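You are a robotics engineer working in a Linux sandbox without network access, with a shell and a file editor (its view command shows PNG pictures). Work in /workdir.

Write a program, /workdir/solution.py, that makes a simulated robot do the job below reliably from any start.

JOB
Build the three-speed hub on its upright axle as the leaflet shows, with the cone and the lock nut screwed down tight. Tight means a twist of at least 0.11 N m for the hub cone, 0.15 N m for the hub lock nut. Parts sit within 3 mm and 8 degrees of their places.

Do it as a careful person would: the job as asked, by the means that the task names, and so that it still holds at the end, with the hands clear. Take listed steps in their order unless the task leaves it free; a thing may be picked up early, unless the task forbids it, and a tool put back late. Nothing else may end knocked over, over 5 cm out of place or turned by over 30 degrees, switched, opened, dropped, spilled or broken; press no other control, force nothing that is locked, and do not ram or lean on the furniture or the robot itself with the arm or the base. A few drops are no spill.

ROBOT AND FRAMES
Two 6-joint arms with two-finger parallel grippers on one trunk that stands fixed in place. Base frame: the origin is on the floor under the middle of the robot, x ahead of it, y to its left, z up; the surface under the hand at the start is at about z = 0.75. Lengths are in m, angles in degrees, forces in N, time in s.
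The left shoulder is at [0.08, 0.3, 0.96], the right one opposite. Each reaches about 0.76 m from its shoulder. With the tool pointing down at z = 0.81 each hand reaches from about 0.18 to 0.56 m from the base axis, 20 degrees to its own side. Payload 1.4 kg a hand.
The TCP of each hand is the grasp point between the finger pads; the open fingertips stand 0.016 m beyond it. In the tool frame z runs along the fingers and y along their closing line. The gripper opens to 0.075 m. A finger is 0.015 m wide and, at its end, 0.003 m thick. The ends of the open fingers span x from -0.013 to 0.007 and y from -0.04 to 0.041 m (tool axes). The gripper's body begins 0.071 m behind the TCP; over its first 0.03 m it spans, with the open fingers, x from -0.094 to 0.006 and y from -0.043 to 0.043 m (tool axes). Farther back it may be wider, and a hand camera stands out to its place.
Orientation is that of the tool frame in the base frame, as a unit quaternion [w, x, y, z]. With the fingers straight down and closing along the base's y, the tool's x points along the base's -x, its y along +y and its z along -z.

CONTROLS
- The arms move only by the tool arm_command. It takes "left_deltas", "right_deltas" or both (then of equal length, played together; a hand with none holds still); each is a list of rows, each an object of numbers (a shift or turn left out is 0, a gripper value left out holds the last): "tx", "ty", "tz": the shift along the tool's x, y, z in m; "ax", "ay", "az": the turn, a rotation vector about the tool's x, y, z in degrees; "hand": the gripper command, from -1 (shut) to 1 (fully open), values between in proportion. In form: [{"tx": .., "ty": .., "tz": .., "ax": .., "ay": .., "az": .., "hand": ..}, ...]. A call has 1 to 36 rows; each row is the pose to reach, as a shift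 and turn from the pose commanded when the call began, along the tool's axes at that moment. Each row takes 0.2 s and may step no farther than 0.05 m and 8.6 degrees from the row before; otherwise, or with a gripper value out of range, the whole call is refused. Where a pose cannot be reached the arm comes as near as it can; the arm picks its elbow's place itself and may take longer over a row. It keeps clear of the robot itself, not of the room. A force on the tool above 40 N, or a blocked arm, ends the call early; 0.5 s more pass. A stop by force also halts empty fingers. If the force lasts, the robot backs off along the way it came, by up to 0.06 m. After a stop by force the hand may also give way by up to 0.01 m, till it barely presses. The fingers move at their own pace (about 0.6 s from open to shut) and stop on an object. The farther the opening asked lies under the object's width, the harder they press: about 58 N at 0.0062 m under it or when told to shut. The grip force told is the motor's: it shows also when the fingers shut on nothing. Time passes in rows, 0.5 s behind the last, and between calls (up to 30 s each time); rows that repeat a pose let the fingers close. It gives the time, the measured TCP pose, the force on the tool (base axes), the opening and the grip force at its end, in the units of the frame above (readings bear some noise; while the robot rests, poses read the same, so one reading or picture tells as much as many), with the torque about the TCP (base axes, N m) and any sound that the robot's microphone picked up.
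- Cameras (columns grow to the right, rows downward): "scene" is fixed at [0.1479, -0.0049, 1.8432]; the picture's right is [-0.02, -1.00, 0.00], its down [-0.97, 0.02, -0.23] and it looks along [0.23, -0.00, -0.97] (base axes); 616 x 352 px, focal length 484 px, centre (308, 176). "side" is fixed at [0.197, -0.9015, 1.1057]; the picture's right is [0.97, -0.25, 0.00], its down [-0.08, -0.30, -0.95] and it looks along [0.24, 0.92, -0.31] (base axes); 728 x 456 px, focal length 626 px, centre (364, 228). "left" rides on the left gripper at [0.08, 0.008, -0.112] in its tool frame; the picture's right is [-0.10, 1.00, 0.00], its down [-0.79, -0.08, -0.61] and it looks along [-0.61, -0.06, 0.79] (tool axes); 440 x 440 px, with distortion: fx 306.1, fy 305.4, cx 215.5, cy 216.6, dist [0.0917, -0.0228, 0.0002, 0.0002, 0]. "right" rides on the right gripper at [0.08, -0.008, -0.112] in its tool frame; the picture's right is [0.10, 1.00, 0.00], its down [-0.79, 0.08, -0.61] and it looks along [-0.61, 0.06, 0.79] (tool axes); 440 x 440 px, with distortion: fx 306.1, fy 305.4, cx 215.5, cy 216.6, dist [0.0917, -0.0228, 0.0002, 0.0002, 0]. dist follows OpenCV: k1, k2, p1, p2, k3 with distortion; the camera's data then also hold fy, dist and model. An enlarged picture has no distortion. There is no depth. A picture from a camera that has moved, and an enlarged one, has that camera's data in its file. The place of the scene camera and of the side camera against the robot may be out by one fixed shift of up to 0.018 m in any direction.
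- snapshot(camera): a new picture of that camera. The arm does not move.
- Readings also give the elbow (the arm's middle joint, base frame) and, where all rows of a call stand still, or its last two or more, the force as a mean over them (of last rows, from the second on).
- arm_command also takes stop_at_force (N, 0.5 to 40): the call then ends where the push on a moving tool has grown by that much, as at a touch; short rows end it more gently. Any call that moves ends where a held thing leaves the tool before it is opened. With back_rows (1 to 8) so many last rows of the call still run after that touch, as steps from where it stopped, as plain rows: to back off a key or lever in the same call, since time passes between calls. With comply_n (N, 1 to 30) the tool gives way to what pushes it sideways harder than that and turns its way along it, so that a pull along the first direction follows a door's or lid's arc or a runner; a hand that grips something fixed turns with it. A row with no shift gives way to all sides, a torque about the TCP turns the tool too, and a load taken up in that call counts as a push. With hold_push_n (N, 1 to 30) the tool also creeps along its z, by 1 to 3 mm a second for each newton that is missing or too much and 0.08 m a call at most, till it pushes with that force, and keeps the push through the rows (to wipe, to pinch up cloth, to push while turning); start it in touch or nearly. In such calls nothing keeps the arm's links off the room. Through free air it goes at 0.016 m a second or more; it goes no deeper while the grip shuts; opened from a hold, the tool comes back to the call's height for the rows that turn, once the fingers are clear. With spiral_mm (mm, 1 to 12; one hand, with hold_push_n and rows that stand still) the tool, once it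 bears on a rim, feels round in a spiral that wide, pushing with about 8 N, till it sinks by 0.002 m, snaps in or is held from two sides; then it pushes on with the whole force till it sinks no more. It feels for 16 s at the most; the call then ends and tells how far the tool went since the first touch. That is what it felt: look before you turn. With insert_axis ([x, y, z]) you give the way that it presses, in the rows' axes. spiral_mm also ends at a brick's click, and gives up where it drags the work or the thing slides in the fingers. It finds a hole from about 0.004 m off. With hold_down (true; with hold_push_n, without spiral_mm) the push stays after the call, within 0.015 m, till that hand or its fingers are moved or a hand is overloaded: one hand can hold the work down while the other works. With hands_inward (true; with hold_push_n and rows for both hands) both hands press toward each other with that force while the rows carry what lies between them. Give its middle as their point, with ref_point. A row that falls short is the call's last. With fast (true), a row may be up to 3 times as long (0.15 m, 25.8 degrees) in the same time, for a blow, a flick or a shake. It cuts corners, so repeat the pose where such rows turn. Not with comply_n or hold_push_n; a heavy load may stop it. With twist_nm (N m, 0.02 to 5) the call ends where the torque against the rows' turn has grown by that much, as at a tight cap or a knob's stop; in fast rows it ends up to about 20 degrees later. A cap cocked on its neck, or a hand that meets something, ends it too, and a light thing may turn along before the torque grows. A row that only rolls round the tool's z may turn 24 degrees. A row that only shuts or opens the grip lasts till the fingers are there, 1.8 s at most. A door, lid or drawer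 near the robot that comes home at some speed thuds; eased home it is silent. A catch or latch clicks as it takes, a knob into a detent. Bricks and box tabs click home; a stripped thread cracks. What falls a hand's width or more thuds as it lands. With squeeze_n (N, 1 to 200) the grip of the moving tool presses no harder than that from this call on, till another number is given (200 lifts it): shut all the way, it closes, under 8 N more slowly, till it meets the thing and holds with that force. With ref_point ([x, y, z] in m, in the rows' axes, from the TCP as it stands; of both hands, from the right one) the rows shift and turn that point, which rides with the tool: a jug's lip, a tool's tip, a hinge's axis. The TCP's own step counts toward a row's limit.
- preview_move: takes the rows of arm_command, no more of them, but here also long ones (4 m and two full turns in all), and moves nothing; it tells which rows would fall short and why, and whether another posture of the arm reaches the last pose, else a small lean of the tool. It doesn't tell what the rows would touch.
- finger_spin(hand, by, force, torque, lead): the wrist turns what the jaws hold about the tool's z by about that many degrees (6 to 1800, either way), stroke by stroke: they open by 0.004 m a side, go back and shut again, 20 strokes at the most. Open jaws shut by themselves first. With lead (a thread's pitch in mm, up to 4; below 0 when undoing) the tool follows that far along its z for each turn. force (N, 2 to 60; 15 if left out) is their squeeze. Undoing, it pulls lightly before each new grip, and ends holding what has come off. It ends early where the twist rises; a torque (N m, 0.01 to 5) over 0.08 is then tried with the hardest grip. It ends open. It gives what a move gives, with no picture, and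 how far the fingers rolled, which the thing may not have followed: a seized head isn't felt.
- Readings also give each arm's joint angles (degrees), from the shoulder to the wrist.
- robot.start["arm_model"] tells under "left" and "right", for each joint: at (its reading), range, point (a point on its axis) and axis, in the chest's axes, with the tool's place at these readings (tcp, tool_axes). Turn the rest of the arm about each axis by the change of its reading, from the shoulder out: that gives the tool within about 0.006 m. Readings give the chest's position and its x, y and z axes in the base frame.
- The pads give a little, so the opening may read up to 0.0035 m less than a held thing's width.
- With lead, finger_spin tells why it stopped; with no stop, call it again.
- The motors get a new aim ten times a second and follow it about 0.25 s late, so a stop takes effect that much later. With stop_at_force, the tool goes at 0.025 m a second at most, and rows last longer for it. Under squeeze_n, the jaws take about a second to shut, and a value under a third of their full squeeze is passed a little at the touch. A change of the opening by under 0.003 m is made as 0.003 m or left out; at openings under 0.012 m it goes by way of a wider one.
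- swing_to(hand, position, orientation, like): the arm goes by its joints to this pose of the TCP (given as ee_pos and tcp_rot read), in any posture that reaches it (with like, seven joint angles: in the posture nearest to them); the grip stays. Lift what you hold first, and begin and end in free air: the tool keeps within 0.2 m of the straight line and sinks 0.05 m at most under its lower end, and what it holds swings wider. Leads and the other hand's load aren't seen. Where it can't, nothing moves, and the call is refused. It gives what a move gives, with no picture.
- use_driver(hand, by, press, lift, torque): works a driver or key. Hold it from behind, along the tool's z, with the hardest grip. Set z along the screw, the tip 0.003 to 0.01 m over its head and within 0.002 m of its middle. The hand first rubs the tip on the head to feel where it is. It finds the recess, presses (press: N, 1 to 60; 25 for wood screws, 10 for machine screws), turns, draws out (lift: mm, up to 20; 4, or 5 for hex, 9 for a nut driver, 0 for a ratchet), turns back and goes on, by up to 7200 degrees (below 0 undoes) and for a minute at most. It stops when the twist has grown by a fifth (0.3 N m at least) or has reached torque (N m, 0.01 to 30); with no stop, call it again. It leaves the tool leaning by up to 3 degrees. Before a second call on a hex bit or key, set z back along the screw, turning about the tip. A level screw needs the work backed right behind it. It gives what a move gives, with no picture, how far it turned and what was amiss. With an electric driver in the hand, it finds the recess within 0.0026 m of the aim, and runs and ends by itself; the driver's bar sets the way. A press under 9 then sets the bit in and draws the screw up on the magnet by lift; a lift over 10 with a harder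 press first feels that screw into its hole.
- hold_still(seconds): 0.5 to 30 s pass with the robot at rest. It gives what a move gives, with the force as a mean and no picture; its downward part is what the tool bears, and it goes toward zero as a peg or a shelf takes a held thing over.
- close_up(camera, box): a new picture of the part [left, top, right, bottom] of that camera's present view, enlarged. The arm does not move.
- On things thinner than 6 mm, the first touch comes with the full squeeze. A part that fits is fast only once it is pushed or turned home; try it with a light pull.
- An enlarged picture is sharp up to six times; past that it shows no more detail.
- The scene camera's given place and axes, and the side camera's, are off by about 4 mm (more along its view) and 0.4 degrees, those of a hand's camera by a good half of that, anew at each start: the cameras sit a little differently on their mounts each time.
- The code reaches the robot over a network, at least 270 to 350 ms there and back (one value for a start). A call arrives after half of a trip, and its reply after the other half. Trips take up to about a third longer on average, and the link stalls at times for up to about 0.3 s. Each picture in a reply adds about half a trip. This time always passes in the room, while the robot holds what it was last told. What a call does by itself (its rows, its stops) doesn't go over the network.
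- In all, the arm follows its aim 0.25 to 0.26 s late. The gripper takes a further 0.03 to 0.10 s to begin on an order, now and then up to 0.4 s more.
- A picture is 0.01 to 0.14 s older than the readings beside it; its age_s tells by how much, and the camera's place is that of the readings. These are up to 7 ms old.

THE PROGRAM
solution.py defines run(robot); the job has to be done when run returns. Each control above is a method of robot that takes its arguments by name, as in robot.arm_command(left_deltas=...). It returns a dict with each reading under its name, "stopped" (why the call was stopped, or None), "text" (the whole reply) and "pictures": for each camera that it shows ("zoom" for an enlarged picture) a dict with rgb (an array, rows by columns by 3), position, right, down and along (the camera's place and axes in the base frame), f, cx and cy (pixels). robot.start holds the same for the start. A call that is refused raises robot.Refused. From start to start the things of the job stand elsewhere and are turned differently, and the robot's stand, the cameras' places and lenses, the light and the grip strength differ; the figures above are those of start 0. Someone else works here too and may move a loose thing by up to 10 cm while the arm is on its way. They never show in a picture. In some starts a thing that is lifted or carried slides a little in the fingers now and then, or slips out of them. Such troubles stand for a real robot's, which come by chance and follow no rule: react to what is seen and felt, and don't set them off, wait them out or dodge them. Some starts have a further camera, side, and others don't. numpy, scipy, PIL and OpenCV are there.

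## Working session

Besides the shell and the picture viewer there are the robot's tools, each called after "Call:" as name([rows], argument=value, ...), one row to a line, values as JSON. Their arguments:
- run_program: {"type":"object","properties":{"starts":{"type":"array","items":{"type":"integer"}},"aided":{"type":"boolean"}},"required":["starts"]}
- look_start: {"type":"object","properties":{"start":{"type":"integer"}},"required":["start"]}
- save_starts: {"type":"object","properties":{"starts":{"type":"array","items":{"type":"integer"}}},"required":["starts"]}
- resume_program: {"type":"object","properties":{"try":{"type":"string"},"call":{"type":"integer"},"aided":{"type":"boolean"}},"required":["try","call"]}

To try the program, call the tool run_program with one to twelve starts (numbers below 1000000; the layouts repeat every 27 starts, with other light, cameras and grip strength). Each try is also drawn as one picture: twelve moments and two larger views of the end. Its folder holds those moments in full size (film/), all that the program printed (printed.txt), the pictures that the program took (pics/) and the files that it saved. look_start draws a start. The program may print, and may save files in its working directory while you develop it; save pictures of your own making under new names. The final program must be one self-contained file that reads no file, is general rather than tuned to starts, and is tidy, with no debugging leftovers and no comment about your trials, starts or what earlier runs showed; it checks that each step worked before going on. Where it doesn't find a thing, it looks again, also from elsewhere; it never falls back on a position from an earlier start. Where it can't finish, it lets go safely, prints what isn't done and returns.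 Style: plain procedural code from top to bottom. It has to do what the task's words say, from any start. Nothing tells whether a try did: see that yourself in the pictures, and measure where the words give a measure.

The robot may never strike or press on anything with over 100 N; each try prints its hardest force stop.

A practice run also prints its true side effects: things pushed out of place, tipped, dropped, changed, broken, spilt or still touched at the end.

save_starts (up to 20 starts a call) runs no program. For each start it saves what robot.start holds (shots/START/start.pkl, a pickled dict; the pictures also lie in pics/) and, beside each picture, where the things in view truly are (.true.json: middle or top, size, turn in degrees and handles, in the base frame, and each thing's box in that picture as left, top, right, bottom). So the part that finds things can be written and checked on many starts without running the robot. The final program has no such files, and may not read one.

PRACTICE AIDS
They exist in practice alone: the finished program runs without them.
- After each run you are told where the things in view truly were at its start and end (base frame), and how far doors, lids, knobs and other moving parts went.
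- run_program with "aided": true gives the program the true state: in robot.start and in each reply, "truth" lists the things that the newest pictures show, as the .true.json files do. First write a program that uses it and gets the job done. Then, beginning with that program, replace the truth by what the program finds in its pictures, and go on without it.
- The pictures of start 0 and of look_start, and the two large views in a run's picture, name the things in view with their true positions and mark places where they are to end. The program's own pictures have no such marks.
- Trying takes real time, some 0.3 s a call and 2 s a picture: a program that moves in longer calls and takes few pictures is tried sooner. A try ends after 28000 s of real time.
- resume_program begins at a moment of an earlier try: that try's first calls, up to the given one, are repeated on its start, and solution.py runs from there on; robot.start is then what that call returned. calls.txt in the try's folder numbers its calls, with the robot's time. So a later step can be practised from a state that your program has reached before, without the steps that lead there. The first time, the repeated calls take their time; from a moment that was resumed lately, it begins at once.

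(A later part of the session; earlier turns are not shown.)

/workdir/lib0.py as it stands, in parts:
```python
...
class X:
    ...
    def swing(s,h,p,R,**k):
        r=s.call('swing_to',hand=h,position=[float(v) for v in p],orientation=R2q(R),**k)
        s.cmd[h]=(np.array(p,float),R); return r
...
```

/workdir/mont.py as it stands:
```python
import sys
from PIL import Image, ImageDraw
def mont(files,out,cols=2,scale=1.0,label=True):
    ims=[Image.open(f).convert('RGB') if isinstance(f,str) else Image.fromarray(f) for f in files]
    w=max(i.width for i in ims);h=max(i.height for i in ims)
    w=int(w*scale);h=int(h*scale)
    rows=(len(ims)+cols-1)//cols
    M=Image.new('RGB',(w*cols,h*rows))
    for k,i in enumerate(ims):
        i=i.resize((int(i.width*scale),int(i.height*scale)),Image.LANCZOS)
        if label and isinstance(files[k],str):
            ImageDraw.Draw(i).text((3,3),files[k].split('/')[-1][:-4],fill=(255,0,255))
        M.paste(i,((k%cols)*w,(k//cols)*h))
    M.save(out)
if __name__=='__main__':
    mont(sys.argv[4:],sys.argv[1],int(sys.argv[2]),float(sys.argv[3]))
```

View /workdir/tmp/a.png

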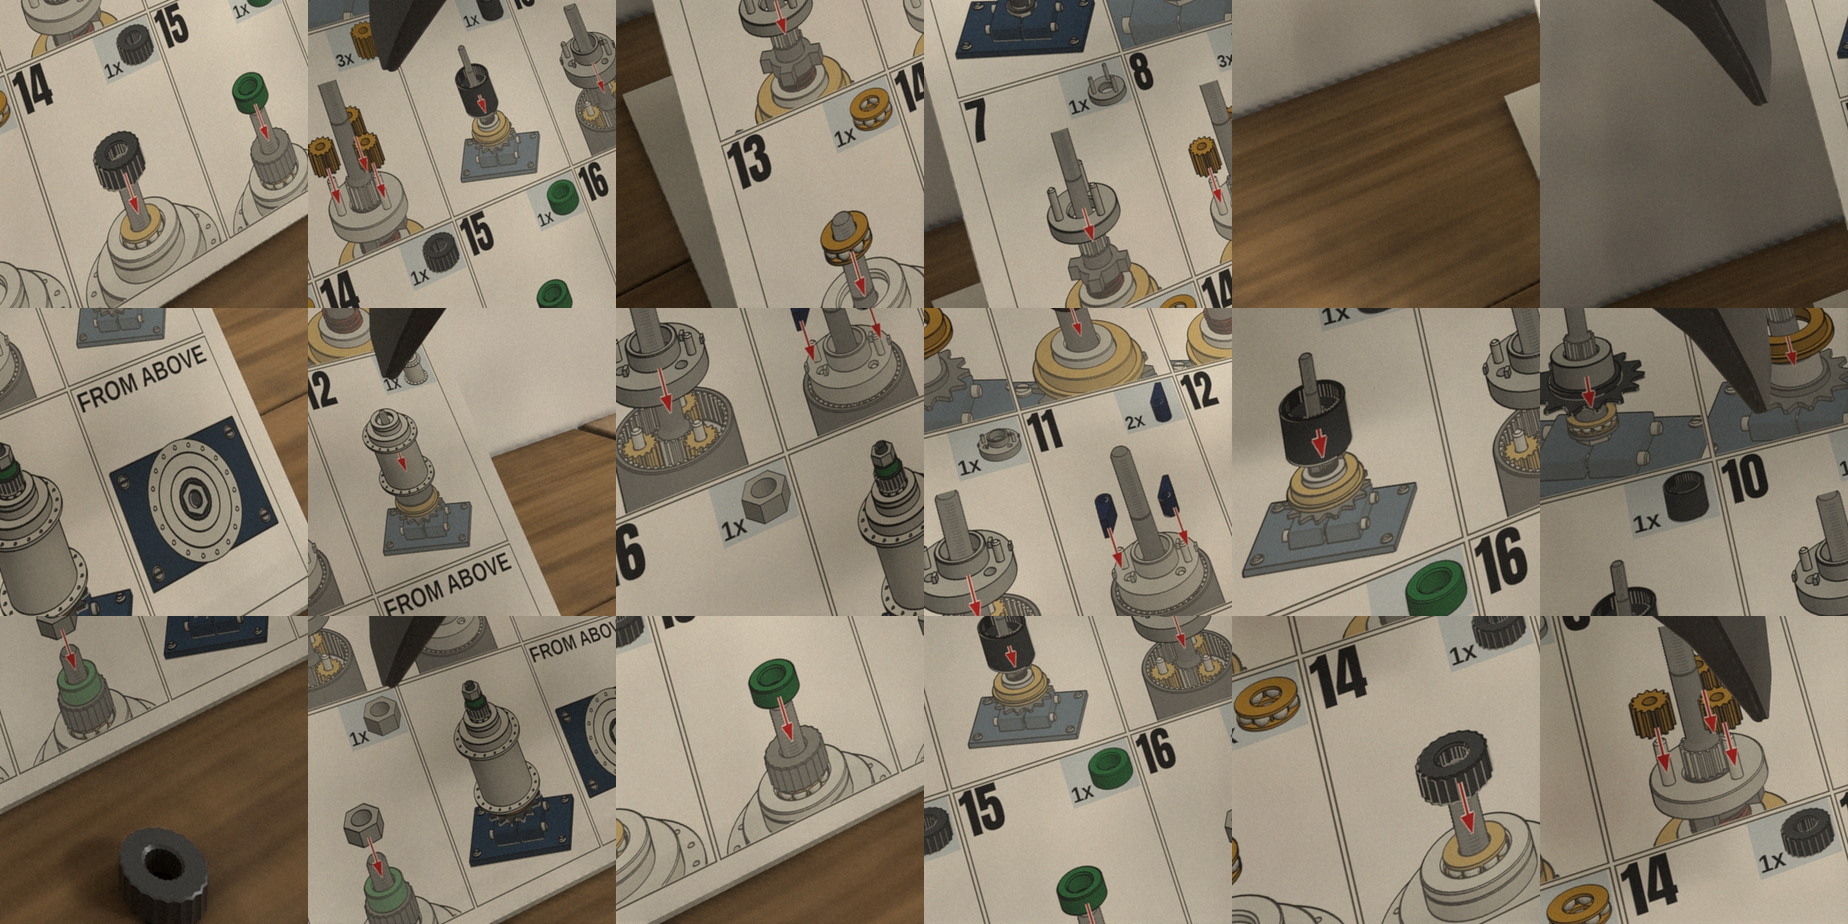

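View /workdir/tmp/b.png

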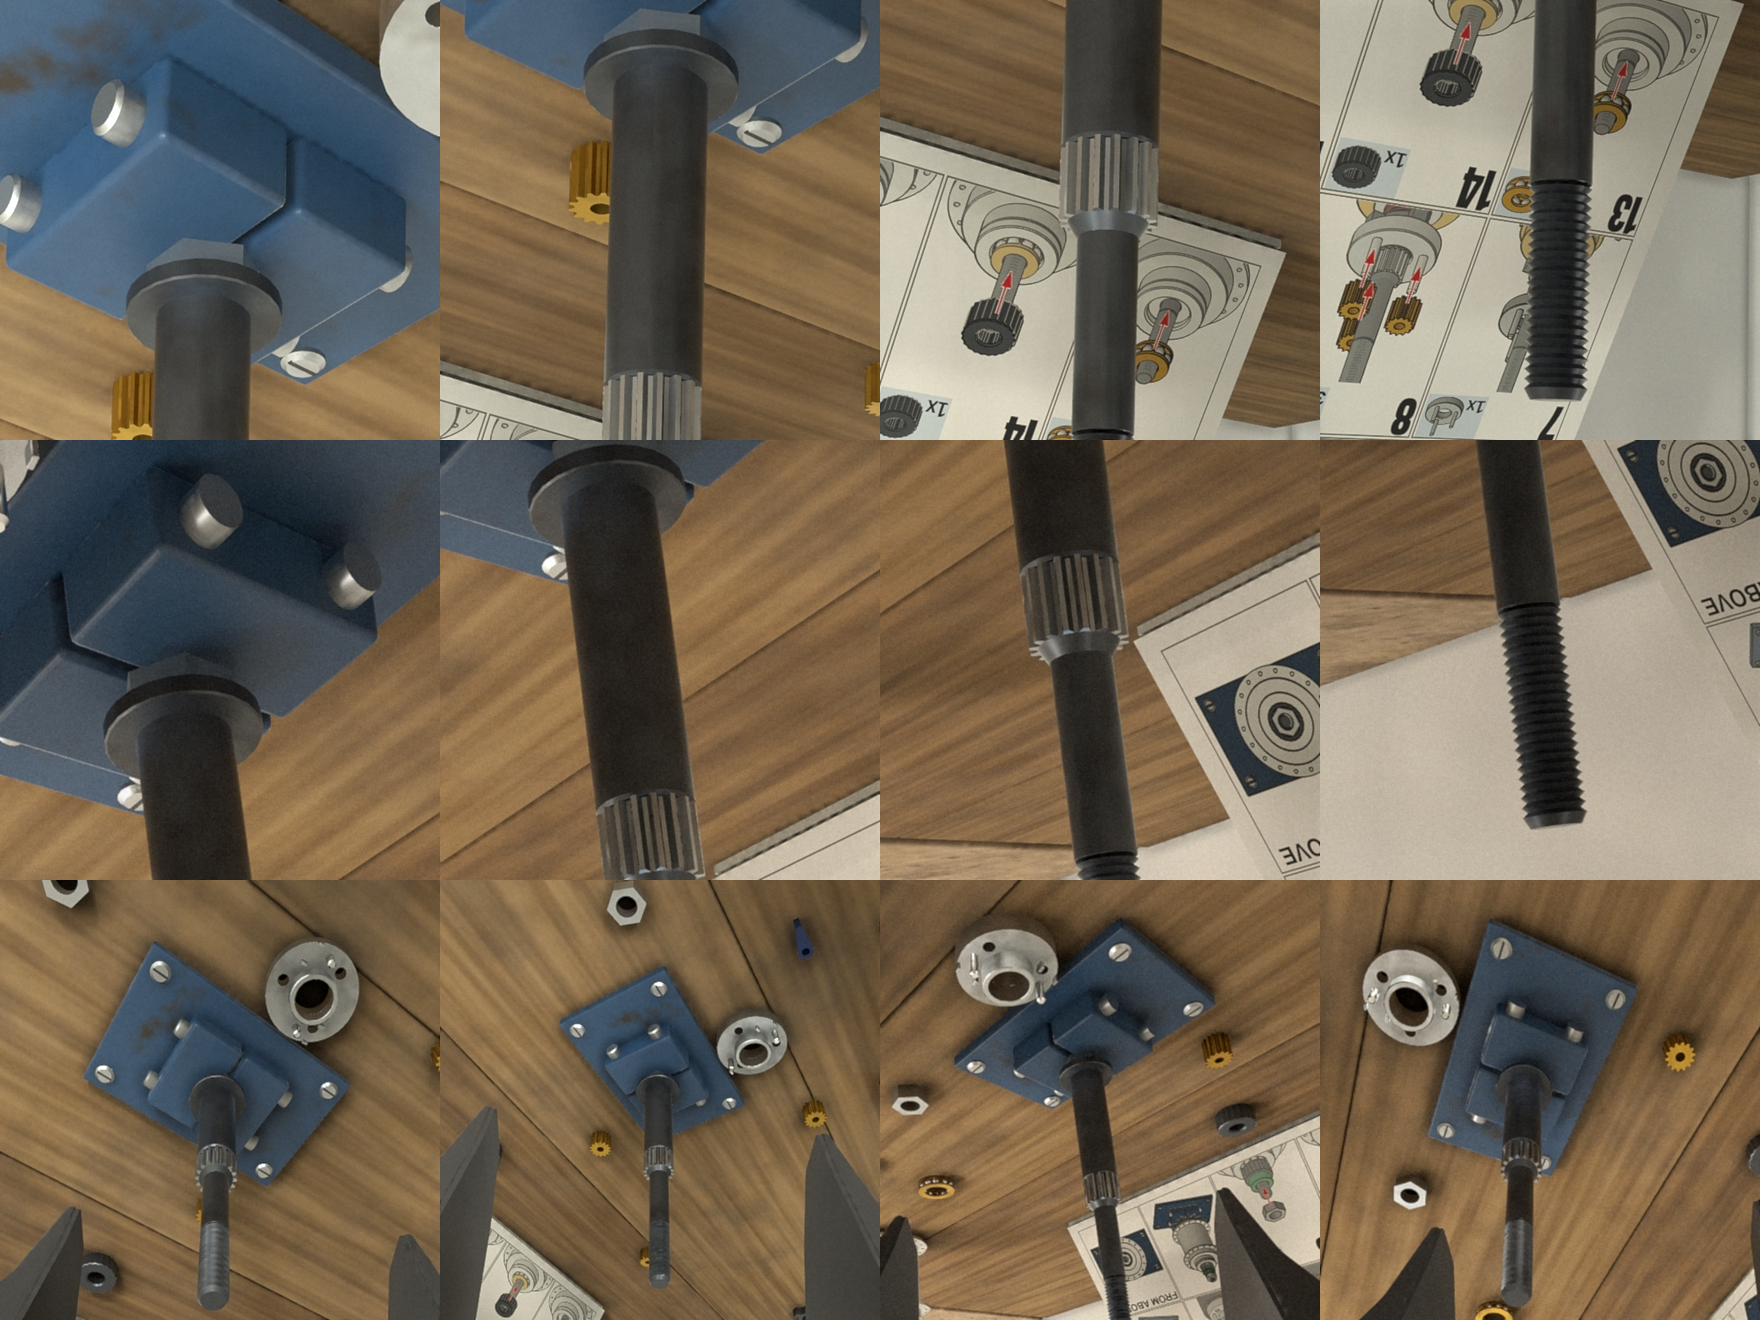

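View /workdir/tmp/c.png

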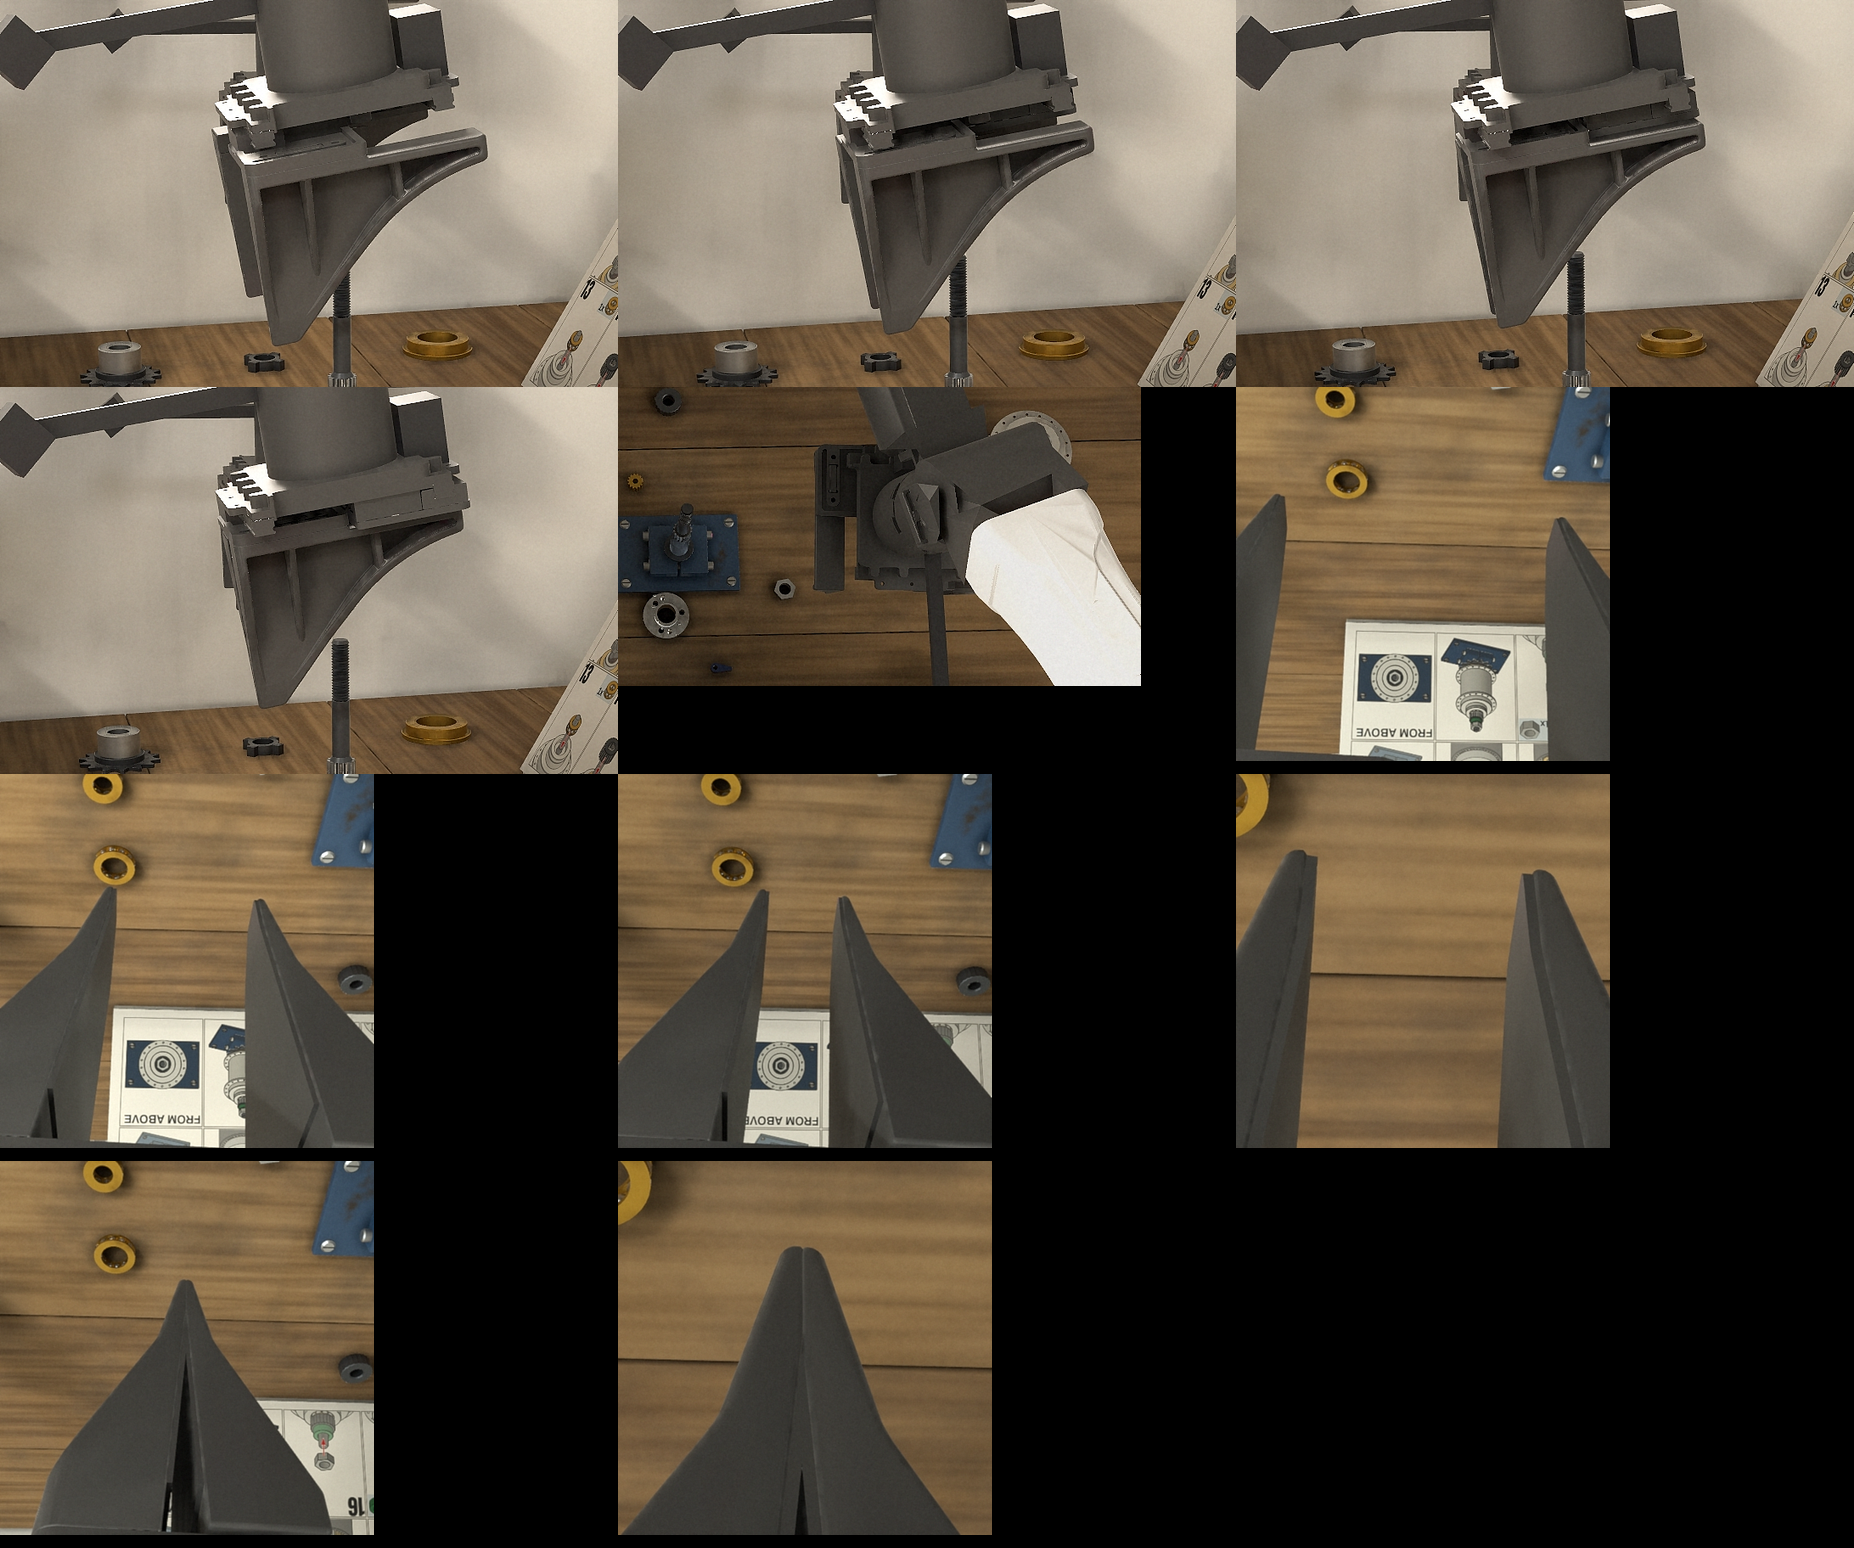

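```bash
mkdir -p /workdir/src; cd /workdir; cat > src/a_geom.py <<'EOF'
import cv2
import numpy as np
from scipy.spatial.transform import Rotation

# ---------------------------------------------------------------- poses (4 x 4, millimetres and degrees)

UP = np.array([0.0, 0.0, 1.0])


def pose(shift=(0, 0, 0), turn=(0, 0, 0)):
    T = np.eye(4)
    T[:3, :3] = cv2.Rodrigues(np.radians(np.asarray(turn, float)))[0]
    T[:3, 3] = shift
    return T


def spin(angle):
    return pose(turn=(0, 0, angle))


def inverse(T):
    out = np.eye(4)
    out[:3, :3] = T[:3, :3].T
    out[:3, 3] = -T[:3, :3].T @ T[:3, 3]
    return out


def apply(T, points):
    return np.asarray(points, float) @ T[:3, :3].T + T[:3, 3]


def turn_of(T):
    return Rotation.from_matrix(T[:3, :3]).as_rotvec(degrees=True)


def nudged(T, change):
    """T shifted by change[:3] and turned by change[3:6] about its own origin, both in the outer axes."""
    out = pose(turn=change[3:6]) @ T
    out[:3, 3] = T[:3, 3] + change[:3]
    return out


def difference(A, B):
    """The change that nudges B into A."""
    return np.r_[A[:3, 3] - B[:3, 3], turn_of(A @ inverse(B))]


def unit(v):
    return v / np.maximum(np.linalg.norm(v, axis=-1, keepdims=True), 1e-9)


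def heading(v):
    return np.degrees(np.arctan2(v[1], v[0]))


def toward(angle):
    return np.array([np.cos(np.radians(angle)), np.sin(np.radians(angle)), 0.0])


def wrap(angle, period=360.0):
    return (angle + period / 2) % period - period / 2


def lean_of(T):
    return np.degrees(np.arccos(np.clip(T[2, 2], -1, 1)))


# ---------------------------------------------------------------- shapes: stacks of extruded outlines

def circle(radius, at=(0, 0), corners=64):
    angle = np.arange(corners) * 2 * np.pi / corners
    return np.c_[np.cos(angle), np.sin(angle)] * radius + at[:2]


def oblong(half_x, half_y, at=(0, 0)):
    return np.array([(1, 1), (-1, 1), (-1, -1), (1, -1)]) * (half_x, half_y) + np.asarray(at[:2], float)


def toothed(count, profile):
    """An outline that repeats a profile of (share of one pitch, radius) count times."""
    return np.array([toward((k + share) * 360 / count)[:2] * radius for k in range(count) for share, radius in profile])


def slab(low, high, outline, *holes, edges="tbs"):
    """An extruded outline with holes. edges names those that show: top, bottom, sides."""
    loops = [circle(loop) if np.isscalar(loop) else np.asarray(loop, float) for loop in (outline,) + holes]
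    middle = (loops[0].max(0) + loops[0].min(0)) / 2
    reach = np.linalg.norm(loops[0] - middle, axis=1).max() + 0.3
    solid = np.zeros((int(reach * 20) + 1,) * 2, np.uint8)
    cv2.fillPoly(solid, [np.round((loop - middle + reach) * 10).astype(np.int32) for loop in loops], 1)
    solid = cv2.erode(solid, np.ones((5, 5)), borderValue=0)
    return dict(low=low, high=high, loops=loops, edges=edges, middle=middle, reach=reach, solid=solid)


def bevelled(low, high, radius, bore=0, bevel=0.5, bore_bevel=0.0, at=(0, 0)):
    """A round piece with chamfered rims."""
    hole = [circle(bore, at)] if bore else []
    mouth = [circle(bore + bore_bevel, at)] if bore else []
    return [slab(low, low + bevel, circle(radius - bevel, at), *mouth, edges="b"),
            slab(low + bevel, high - bevel, circle(radius, at), *hole),
            slab(high - bevel, high, circle(radius - bevel, at), *mouth, edges="t")]


def edge_points(shape, eye, spacing):
    """Points along a shape's edges and contours as seen from eye, with their directions."""
    points, directions = [np.zeros((0, 3))], [np.zeros((0, 3))]
    for piece in shape:
        for loop in piece["loops"]:
            side = np.roll(loop, -1, 0) - loop
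            length = np.linalg.norm(side, axis=1)
            side = side / length[:, None]
            run = np.r_[0, np.cumsum(length)]
            count = max(8, int(run[-1] / spacing))
            at = (np.arange(count) + 0.5) * run[-1] / count
            k = np.searchsorted(run, at) - 1
            flat = loop[k] + side[k] * (at - run[k])[:, None]
            for mark, z in (("b", piece["low"]), ("t", piece["high"])):
                if mark in piece["edges"]:
                    points.append(np.c_[flat, np.full(count, z)])
                    directions.append(np.c_[side[k], np.zeros(count)])
            if "s" in piece["edges"]:
                facing = side[:, 1] * (eye[0] - loop[:, 0]) > side[:, 0] * (eye[1] - loop[:, 1])
                sharp = (side * np.roll(side, 1, 0)).sum(1) < 0.75
                count = max(1, int((piece["high"] - piece["low"]) / spacing))
                z = piece["low"] + (np.arange(count) + 0.5) * (piece["high"] - piece["low"]) / count
                for corner in loop[(facing != np.roll(facing, 1)) | sharp]:
                    points.append(np.c_[np.tile(corner, (count, 1)), z])
                    directions.append(np.tile(UP, (count, 1)))
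    return np.concatenate(points), np.concatenate(directions)


def hidden(shape, points, eye):
    """Which points have some of the shape between them and the eye (all in the shape's frame)."""
    out = np.zeros(len(points), bool)
    ray = eye - points
    rise = np.where(np.abs(ray[:, 2]) < 1e-6, 1e-6, ray[:, 2])
    level = np.maximum((ray[:, :2] ** 2).sum(1), 1e-9)
    for piece in shape:
        ends = (np.array([[piece["low"] + 0.1], [piece["high"] - 0.1]]) - points[:, 2]) / rise
        off = points[:, :2] - piece["middle"]
        nearest = -(off * ray[:, :2]).sum(1) / level
        half = np.sqrt(np.maximum(nearest ** 2 - ((off ** 2).sum(1) - piece["reach"] ** 2) / level, 0))
        first = np.maximum(np.maximum(ends.min(0), nearest - half), 0)
        last = np.minimum(np.minimum(ends.max(0), nearest + half), 1)
        k = np.nonzero((last > first) & ~out)[0]
        if len(k):
            t = first[k, None] + (last - first)[k, None] * np.linspace(0.01, 0.99, 40)
            cell = (off[k, None] + t[..., None] * ray[k, None, :2] + piece["reach"]) * 10 + 0.5
            cell = np.clip(cell.astype(int), 0, len(piece["solid"]) - 1)
            out[k] = piece["solid"][cell[..., 1], cell[..., 0]].any(1)
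    return out

EOF
cat > src/c_vision.py <<'EOF'
# ---------------------------------------------------------------- pictures

def make_view(picture):
    """A picture without distortion, with its lens, its stated pose and its colour gradients."""
    rgb, f, centre = picture["rgb"], picture["f"], np.array([picture["cx"], picture["cy"]]) - 0.5
    if "dist" in picture:
        lens = np.array([[f, 0, centre[0]], [0, picture["fy"], centre[1]], [0, 0, 1]])
        plain = np.array([[f, 0, centre[0]], [0, f, centre[1]], [0, 0, 1]])
        maps = cv2.initUndistortRectifyMap(lens, np.asarray(picture["dist"], float), None, plain, rgb.shape[1::-1], cv2.CV_32FC1)
        rgb = cv2.remap(rgb, *maps, cv2.INTER_LINEAR, borderMode=cv2.BORDER_REPLICATE)
    stated = np.eye(4)
    stated[:3, :3] = Rotation.from_matrix(np.c_[picture["right"], picture["down"], picture["along"]]).as_matrix()
    stated[:3, 3] = np.asarray(picture["position"]) * 1000
    tone = np.log(cv2.GaussianBlur(rgb.astype(np.float32), (0, 0), 0.9) + 20)
    grey = tone.mean(2, keepdims=True)
    tone = grey + 2.0 * (tone - grey)
    slopes = [cv2.Sobel(tone, cv2.CV_32F, *d, ksize=3) / 8 for d in ((1, 0), (0, 1))]
    tensor = np.dstack([(slopes[0] * slopes[0]).mean(2), (slopes[0] * slopes[1]).mean(2), (slopes[1] * slopes[1]).mean(2)])
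    return dict(rgb=rgb, f=f, centre=centre, stated=stated, tensor=tensor)


def to_pixels(view, points):
    """Pixels of points given in the camera's frame."""
    return points[..., :2] / np.maximum(points[..., 2:], 1.0) * view["f"] + view["centre"]


def to_rays(view, pixels):
    flat = (np.asarray(pixels, float) - view["centre"]) / view["f"]
    return np.concatenate([flat, np.ones(flat.shape[:-1] + (1,))], -1)


def sample(image, pixels):
    pixels = pixels.astype(np.float32)
    return cv2.remap(image, pixels[..., 0], pixels[..., 1], cv2.INTER_LINEAR, borderValue=0)


def edge_strength(view, pixels, normals):
    """0 to 1: how clearly an edge runs across the normals at the pixels (points by samples)."""
    xx, xy, yy = np.moveaxis(sample(view["tensor"], pixels), -1, 0)
    nx, ny = normals[:, :1].astype(np.float32), normals[:, 1:].astype(np.float32)
    across = xx * nx * nx + 2 * xy * nx * ny + yy * ny * ny
    return np.sqrt(np.maximum(across - 3 * (xx + yy - across), 0))


def visible_edges(view, shape, T, screens=(), gap=3.0):
    """Edge points of a shape at pose T (camera frame) that are in the picture and behind none of the screens."""
    eye = inverse(T)[:3, 3]
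    depth = max(apply(T, (0, 0, (shape[0]["low"] + shape[-1]["high"]) / 2))[2], 50)
    points, directions = edge_points(shape, eye, gap * depth / view["f"])
    pixels = to_pixels(view, apply(T, points))
    keep = ((pixels > 3) & (pixels < np.array(view["rgb"].shape[1::-1]) - 4)).all(1)
    points, directions = points[keep], directions[keep]
    for screen, S in ((shape, T),) + tuple(screens):
        keep = ~hidden(screen, apply(inverse(S) @ T, points), inverse(S)[:3, 3])
        points, directions = points[keep], directions[keep]
    return points, directions


def trace(view, T, points, directions):
    """Pixels and unit normals of edge points."""
    pixels = to_pixels(view, apply(T, points))
    along = unit(to_pixels(view, apply(T, points + 0.01 * directions)) - pixels)
    return pixels, np.c_[-along[:, 1], along[:, 0]]


def best_shift(view, pixels, normals, reach):
    """The shift in the picture, within reach pixels, that lays the edge points best on edges."""
    keep = np.linspace(0, len(pixels) - 1, min(len(pixels), 300)).astype(int)
    step = max(1.0, reach / 24)
    grid = np.arange(-reach, reach + step / 2, step)
    shifts = np.stack(np.meshgrid(grid, grid), -1).reshape(-1, 2)
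    soft = dict(tensor=cv2.GaussianBlur(view["tensor"], (0, 0), 0.6 * step))
    strength = edge_strength(soft, pixels[keep, None] + shifts, normals[keep])
    score = (strength / (strength + 0.02)).mean(0) * (1 - 0.1 * (shifts ** 2).sum(1) / reach ** 2)
    return shifts[score.argmax()], score.max()


def edge_offsets(view, pixels, normals, width):
    """For each point: how far along its normal the edges within about width pixels lie, and how clear they are."""
    along = np.arange(-np.ceil(2.5 * width) - 1, np.ceil(2.5 * width) + 1.1, 0.5)
    strength = edge_strength(view, pixels[:, None] + along[:, None] * normals[:, None], normals)
    left, mid, right = strength[:, :-2], strength[:, 1:-1], strength[:, 2:]
    peak = (mid > left) & (mid >= right)
    place = along[1:-1] + 0.25 * (right - left) / np.maximum(2 * mid - left - right, 1e-6) * peak
    weight = peak * mid ** 2 / (mid ** 2 + 0.02 ** 2) * np.exp(-0.5 * (place / width) ** 2)
    total = weight.sum(1) + 1e-9
    return (weight * place).sum(1) / total, np.minimum(total, 1)


def fit_edges(layout, spread, start=None, widths=(6, 3, 1.5, 1)):
    """Fits parameters so that shapes lie on the edges of pictures.

    layout(x) lists (view, shape, pose in the camera's frame, screens); spread is how far each parameter may be
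    from zero. Returns the parameters, their covariance, and for each entry the share of its edges that was found.
    """
    spread = np.asarray(spread, float)
    x = np.zeros(len(spread)) if start is None else np.array(start, float)
    for stage, width in enumerate(widths):
        if stage < 2:
            edges = [visible_edges(*entry) for entry in layout(x)]
        for _ in range(4):
            entries = layout(x)
            moved = [layout(x + step) for step in np.eye(len(x)) * 1e-3]
            information, pull, found = np.diag(spread ** -2.0), -x / spread ** 2, []
            for k, ((view, _, T, _), (points, directions)) in enumerate(zip(entries, edges)):
                if len(points) < 5:
                    found.append(0.0)
                    continue
                pixels, normals = trace(view, T, points, directions)
                offsets, weight = edge_offsets(view, pixels, normals, width)
                slope = np.array([((to_pixels(view, apply(other[k][2], points)) - pixels) * normals).sum(1) for other in moved]) * 1e3
                found.append(weight.mean())
                weight = weight * 0.5 / width ** 2
                information += (slope * weight) @ slope.T
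                pull += (slope * weight) @ offsets
            x = x + np.linalg.solve(information, pull)
    return x, np.linalg.inv(information), found

EOF
cat > dev.py <<'EOF'
import glob,pickle,sys,json,time
for f in sorted(glob.glob('/workdir/src/*.py')): exec(compile(open(f).read(),f,'exec'))
from mont import mont
np.set_printoptions(precision=2,suppress=True,linewidth=200)
def overlay(view,items,s=2,cols=((255,0,255),(0,255,255),(255,255,0),(0,255,0))):
    im=cv2.resize(view['rgb'],None,fx=s,fy=s,interpolation=cv2.INTER_CUBIC)
    for k,(shape,T,scr) in enumerate(items):
        p,d=visible_edges(view,shape,T,scr)
        for u in (to_pixels(view,apply(T,p))+0.5)*s-0.5:
            im[int(round(u[1])),int(round(u[0]))]=cols[k%4]
            if s>=2: im[int(round(u[1]))+1,int(round(u[0]))]=cols[k%4]
    return im
def loadlog(n): return pickle.load(open(glob.glob(f'/workdir/runs/{n:03d}_*/log.pkl')[0],'rb'))
def zooms(D,tag): return [(e,make_view(e['r']['pictures']['zoom'])) for e in D['log'] if e['name']=='close_up' and e['tag']==tag]
def locate(view,shape,W,cam=None,reach=40,spread=(8,8,8,3,3,3),screens=()):
    cam=view['stated'] if cam is None else cam
    T=inverse(cam)@W
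    p,d=visible_edges(view,shape,T)
    sh,sc=best_shift(view,*trace(view,T,p,d),reach)
    T=pose(turn=np.degrees([-sh[1]/view['f'],sh[0]/view['f'],0]))@T
    x,C,f=fit_edges(lambda x:[(view,shape,nudged(T,x),screens)],spread,widths=(8,5,3,1.5,1))
    return nudged(T,x),f[0],C
EOF
cat > t5.py <<'EOF'
from dev import *
import os
# manual heights from the side close-up
pic=json.load(open('runs/003_start0/pics/009_zoom.json')); pic['rgb']=cv2.imread('runs/003_start0/pics/009_zoom.png')[...,::-1].copy()
v=make_view(pic); C=v['stated']
def hit(u,vv):
    r=C[:3,:3]@to_rays(v,np.array([(u-873)/1.2,(vv-547)/1.2])); t=(-58-C[1,3])/r[1]; return C[:3,3]+t*r, t/v['f']/1.2
for n,u,vv in [('tip',1308,594),('thread',1309,682),('conetop',1309,761),('suntop',1309,768),('sunbot',1310,796),('flange',1311,923),('screwmid',1315,975)]: print(n,*hit(u,vv))
EOF
python3 t5.py
```

```text
tip [397.48 -58.   921.91] 0.3853392802594116
thread [397.62 -58.   887.02] 0.39015898060629345
conetop [397.39 -58.   854.98] 0.39454757182547806
suntop [397.37 -58.   852.1 ] 0.3949412006676917
sunbot [397.69 -58.   840.52] 0.396570916126617
flange [397.72 -58.   786.88] 0.4039612354580668
screwmid [399.24 -58.   764.18] 0.40724638025084464
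```

```bash
cd /workdir; cat >> dev.py <<'EOF'
def refine_dims(build,dims,free,views,poses,widths=(5,3,2,1.5,1,1),prior=1.0,ang=3):
    dims=dict(dims); poses=list(poses); n=len(free)
    for width in widths:
      for it in range(3):
        shape=build(**dims); pert=[build(**{**dims,k:dims[k]+1e-5}) for k in free]
        N=n+6*len(views); H=np.diag(np.r_[[prior**-2]*n,[.01,.01,.01,ang**-2,ang**-2,.1]*len(views)]); g=np.zeros(N); fs=[]
        for i,(v,T) in enumerate(zip(views,poses)):
            eye=inverse(T)[:3,3]; sp=2.137*T[2,3]/v['f']
            p,d=edge_points(shape,eye,sp); px=to_pixels(v,apply(T,p))
            keep=((px>3)&(px<np.array(v['rgb'].shape[1::-1])-4)).all(1)&~hidden(shape,p,eye)
            px,nm=trace(v,T,p[keep],d[keep]); off,w=edge_offsets(v,px,nm,width); fs.append(w.mean())
            S=np.zeros((N,keep.sum()))
            for j,s in enumerate(pert):
                pp=edge_points(s,eye,sp)[0]
                if len(pp)==len(p): S[j]=((to_pixels(v,apply(T,pp[keep]))-px)*nm).sum(1)*1e5
            S[np.abs(S)>1e3]=0
            for j in range(6): S[n+6*i+j]=((to_pixels(v,apply(nudged(T,np.eye(6)[j]*1e-3),p[keep]))-px)*nm).sum(1)*1e3
            w=w*0.5/width**2; H+=(S*w)@S.T; g+=(S*w)@off
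        x=np.linalg.solve(H,g)
        for j,k in enumerate(free): dims[k]+=x[j]
        poses=[nudged(T,x[n+6*i:n+6*i+6]) for i,T in enumerate(poses)]
    sd=np.sqrt(np.diag(np.linalg.inv(H)))
    print(' '.join('%s=%.2f(%.2f)'%(k,dims[k],sd[j]) for j,k in enumerate(free)),'found',np.array(fs))
    return dims,poses
EOF
cat > t6.py <<'EOF'
from dev import *
D=loadlog(7)
def stand(px=35,py=55,pz=6,sx=27,sy=47,sr=4.3,sz=7.5,bx=22,by=26,bz=22,fr=12,f0=29,f1=32,r1=7.4,s0=86,s1=98,c1=101,r2=4.75,t0=134,t1=168,r3=4.7,r4=3.8):
    return [slab(0,pz,oblong(px,py))]+[slab(pz,sz,circle(sr,(a*sx,b*sy))) for a in(1,-1) for b in (1,-1)]+[slab(pz,bz,oblong(bx,by),edges='t'),slab(bz,f0,9,edges=''),slab(f0,f1,fr),slab(f1,s0,r1,edges='ts'),slab(s0,s1,r1,edges='s'),slab(c1,t0,r2),slab(t0,t1-1,r3,edges='s'),slab(t1-1,t1,r4,edges='t')]
import inspect
dims={k:p.default for k,p in inspect.signature(stand).parameters.items()}
Z=zooms(D,'stand'); W=pose((396,-58,750),(0,0,0))
views=[];poses=[];sh=stand()
for e,v in Z:
    T,f,C=locate(v,sh,W,reach=50); views.append(v); poses.append(T)
print(len(views))
dims,poses=refine_dims(stand,dims,[k for k in dims if k!='py'],views,poses,prior=2)
pickle.dump((dims,poses),open('tmp/stand.pkl','wb'))
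sh=stand(**dims)
mont([overlay(views[i],[(sh,poses[i],())]) for i in (0,3,17,18)],'tmp/a.png',2)
for v,T in zip(views,poses): print(difference(v['stated']@T,W))
EOF
time python3 t6.py
```

```text
32
px=34.95(0.01) pz=4.79(0.04) sx=27.01(0.02) sy=47.03(0.02) sr=4.38(0.01) sz=5.96(0.05) bx=21.91(0.02) by=25.90(0.02) bz=18.48(0.04) fr=13.00(0.02) f0=27.49(0.06) f1=27.49(0.06) r1=7.64(0.01) s0=79.25(0.09) s1=98.00(2.00) c1=96.53(2.00) r2=4.65(0.02) t0=127.25(0.11) t1=161.07(0.12) r3=4.78(0.02) r4=3.80(0.05) found [0.75 0.77 0.78 0.72 0.76 0.77 0.75 0.77 0.81 0.82 0.74 0.73 0.74 0.77 0.84 0.83 0.73 0.77 0.79 0.78 0.8  0.73 0.77 0.8  0.71 0.75 0.78 0.7  0.72 0.76 0.73 0.81]
[ 6.85  3.35  4.81 -0.91 -1.78  2.67]
[ 3.25  3.12  2.52 -1.29 -1.62  2.74]
[ 7.98  1.95  4.22 -1.35 -2.    1.98]
[ 4.08  3.94  4.13 -1.03 -1.66  3.03]
[ 6.29 -0.15  2.2  -1.92 -2.13  1.29]
[ 7.07  0.95  3.92 -1.47 -1.86  1.89]
[ 5.28  4.4   5.24 -1.36 -2.3   1.36]
[ 4.43  2.55  4.35 -0.93 -1.45  2.83]
[ 6.18  3.88  6.23 -1.12 -1.72  2.48]
[ 4.02  4.64  6.89 -1.47 -1.74  2.26]
[ 5.48  2.16  2.95 -1.13 -1.69  2.75]
[ 6.12  4.87  5.13 -0.75 -1.79  2.9 ]
[ 6.3   1.67  4.77 -0.99 -1.7   2.67]
[ 5.17 -0.16  1.34 -1.61 -1.76  2.21]
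[ 6.56  5.67  6.21 -0.82 -1.67  2.75]
[ 4.85  7.17  7.89 -1.1  -1.79  2.52]
[-5.73 -6.35  2.37 -2.56  1.93  1.04]
[-6.89 -7.48  3.36 -2.19  1.46  1.86]
[-5.75 -4.23  3.18 -2.06  2.03  1.65]
[-6.57 -6.68  6.28 -2.01  1.81  1.81]
[-4.27 -4.24  2.05 -2.12  1.26  2.16]
[-5.22 -4.79  5.97 -2.57  2.06  0.77]
[-7.94 -6.7   1.8  -2.08  1.88  1.73]
[-5.27 -4.63  1.8  -2.24  1.39  1.83]
[-4.24 -4.53  9.08 -2.65  1.94  0.77]
[-5.77 -6.72  2.73 -2.23  1.67  1.82]
[-6.1  -4.9   1.1  -2.22  1.7   1.78]
[-5.44 -4.47  8.34 -2.4   2.14  1.15]
[-3.17 -3.78  2.56 -2.02  1.18  2.35]
[-2.88 -5.11  3.21 -2.25  1.12  2.07]
[-3.86 -5.7   6.92 -2.13  1.71  1.76]
[-5.14 -7.97  5.31 -2.23  1.45  1.79]
real	0m27.949s
user	0m48.579s
sys	0m0.790s
```

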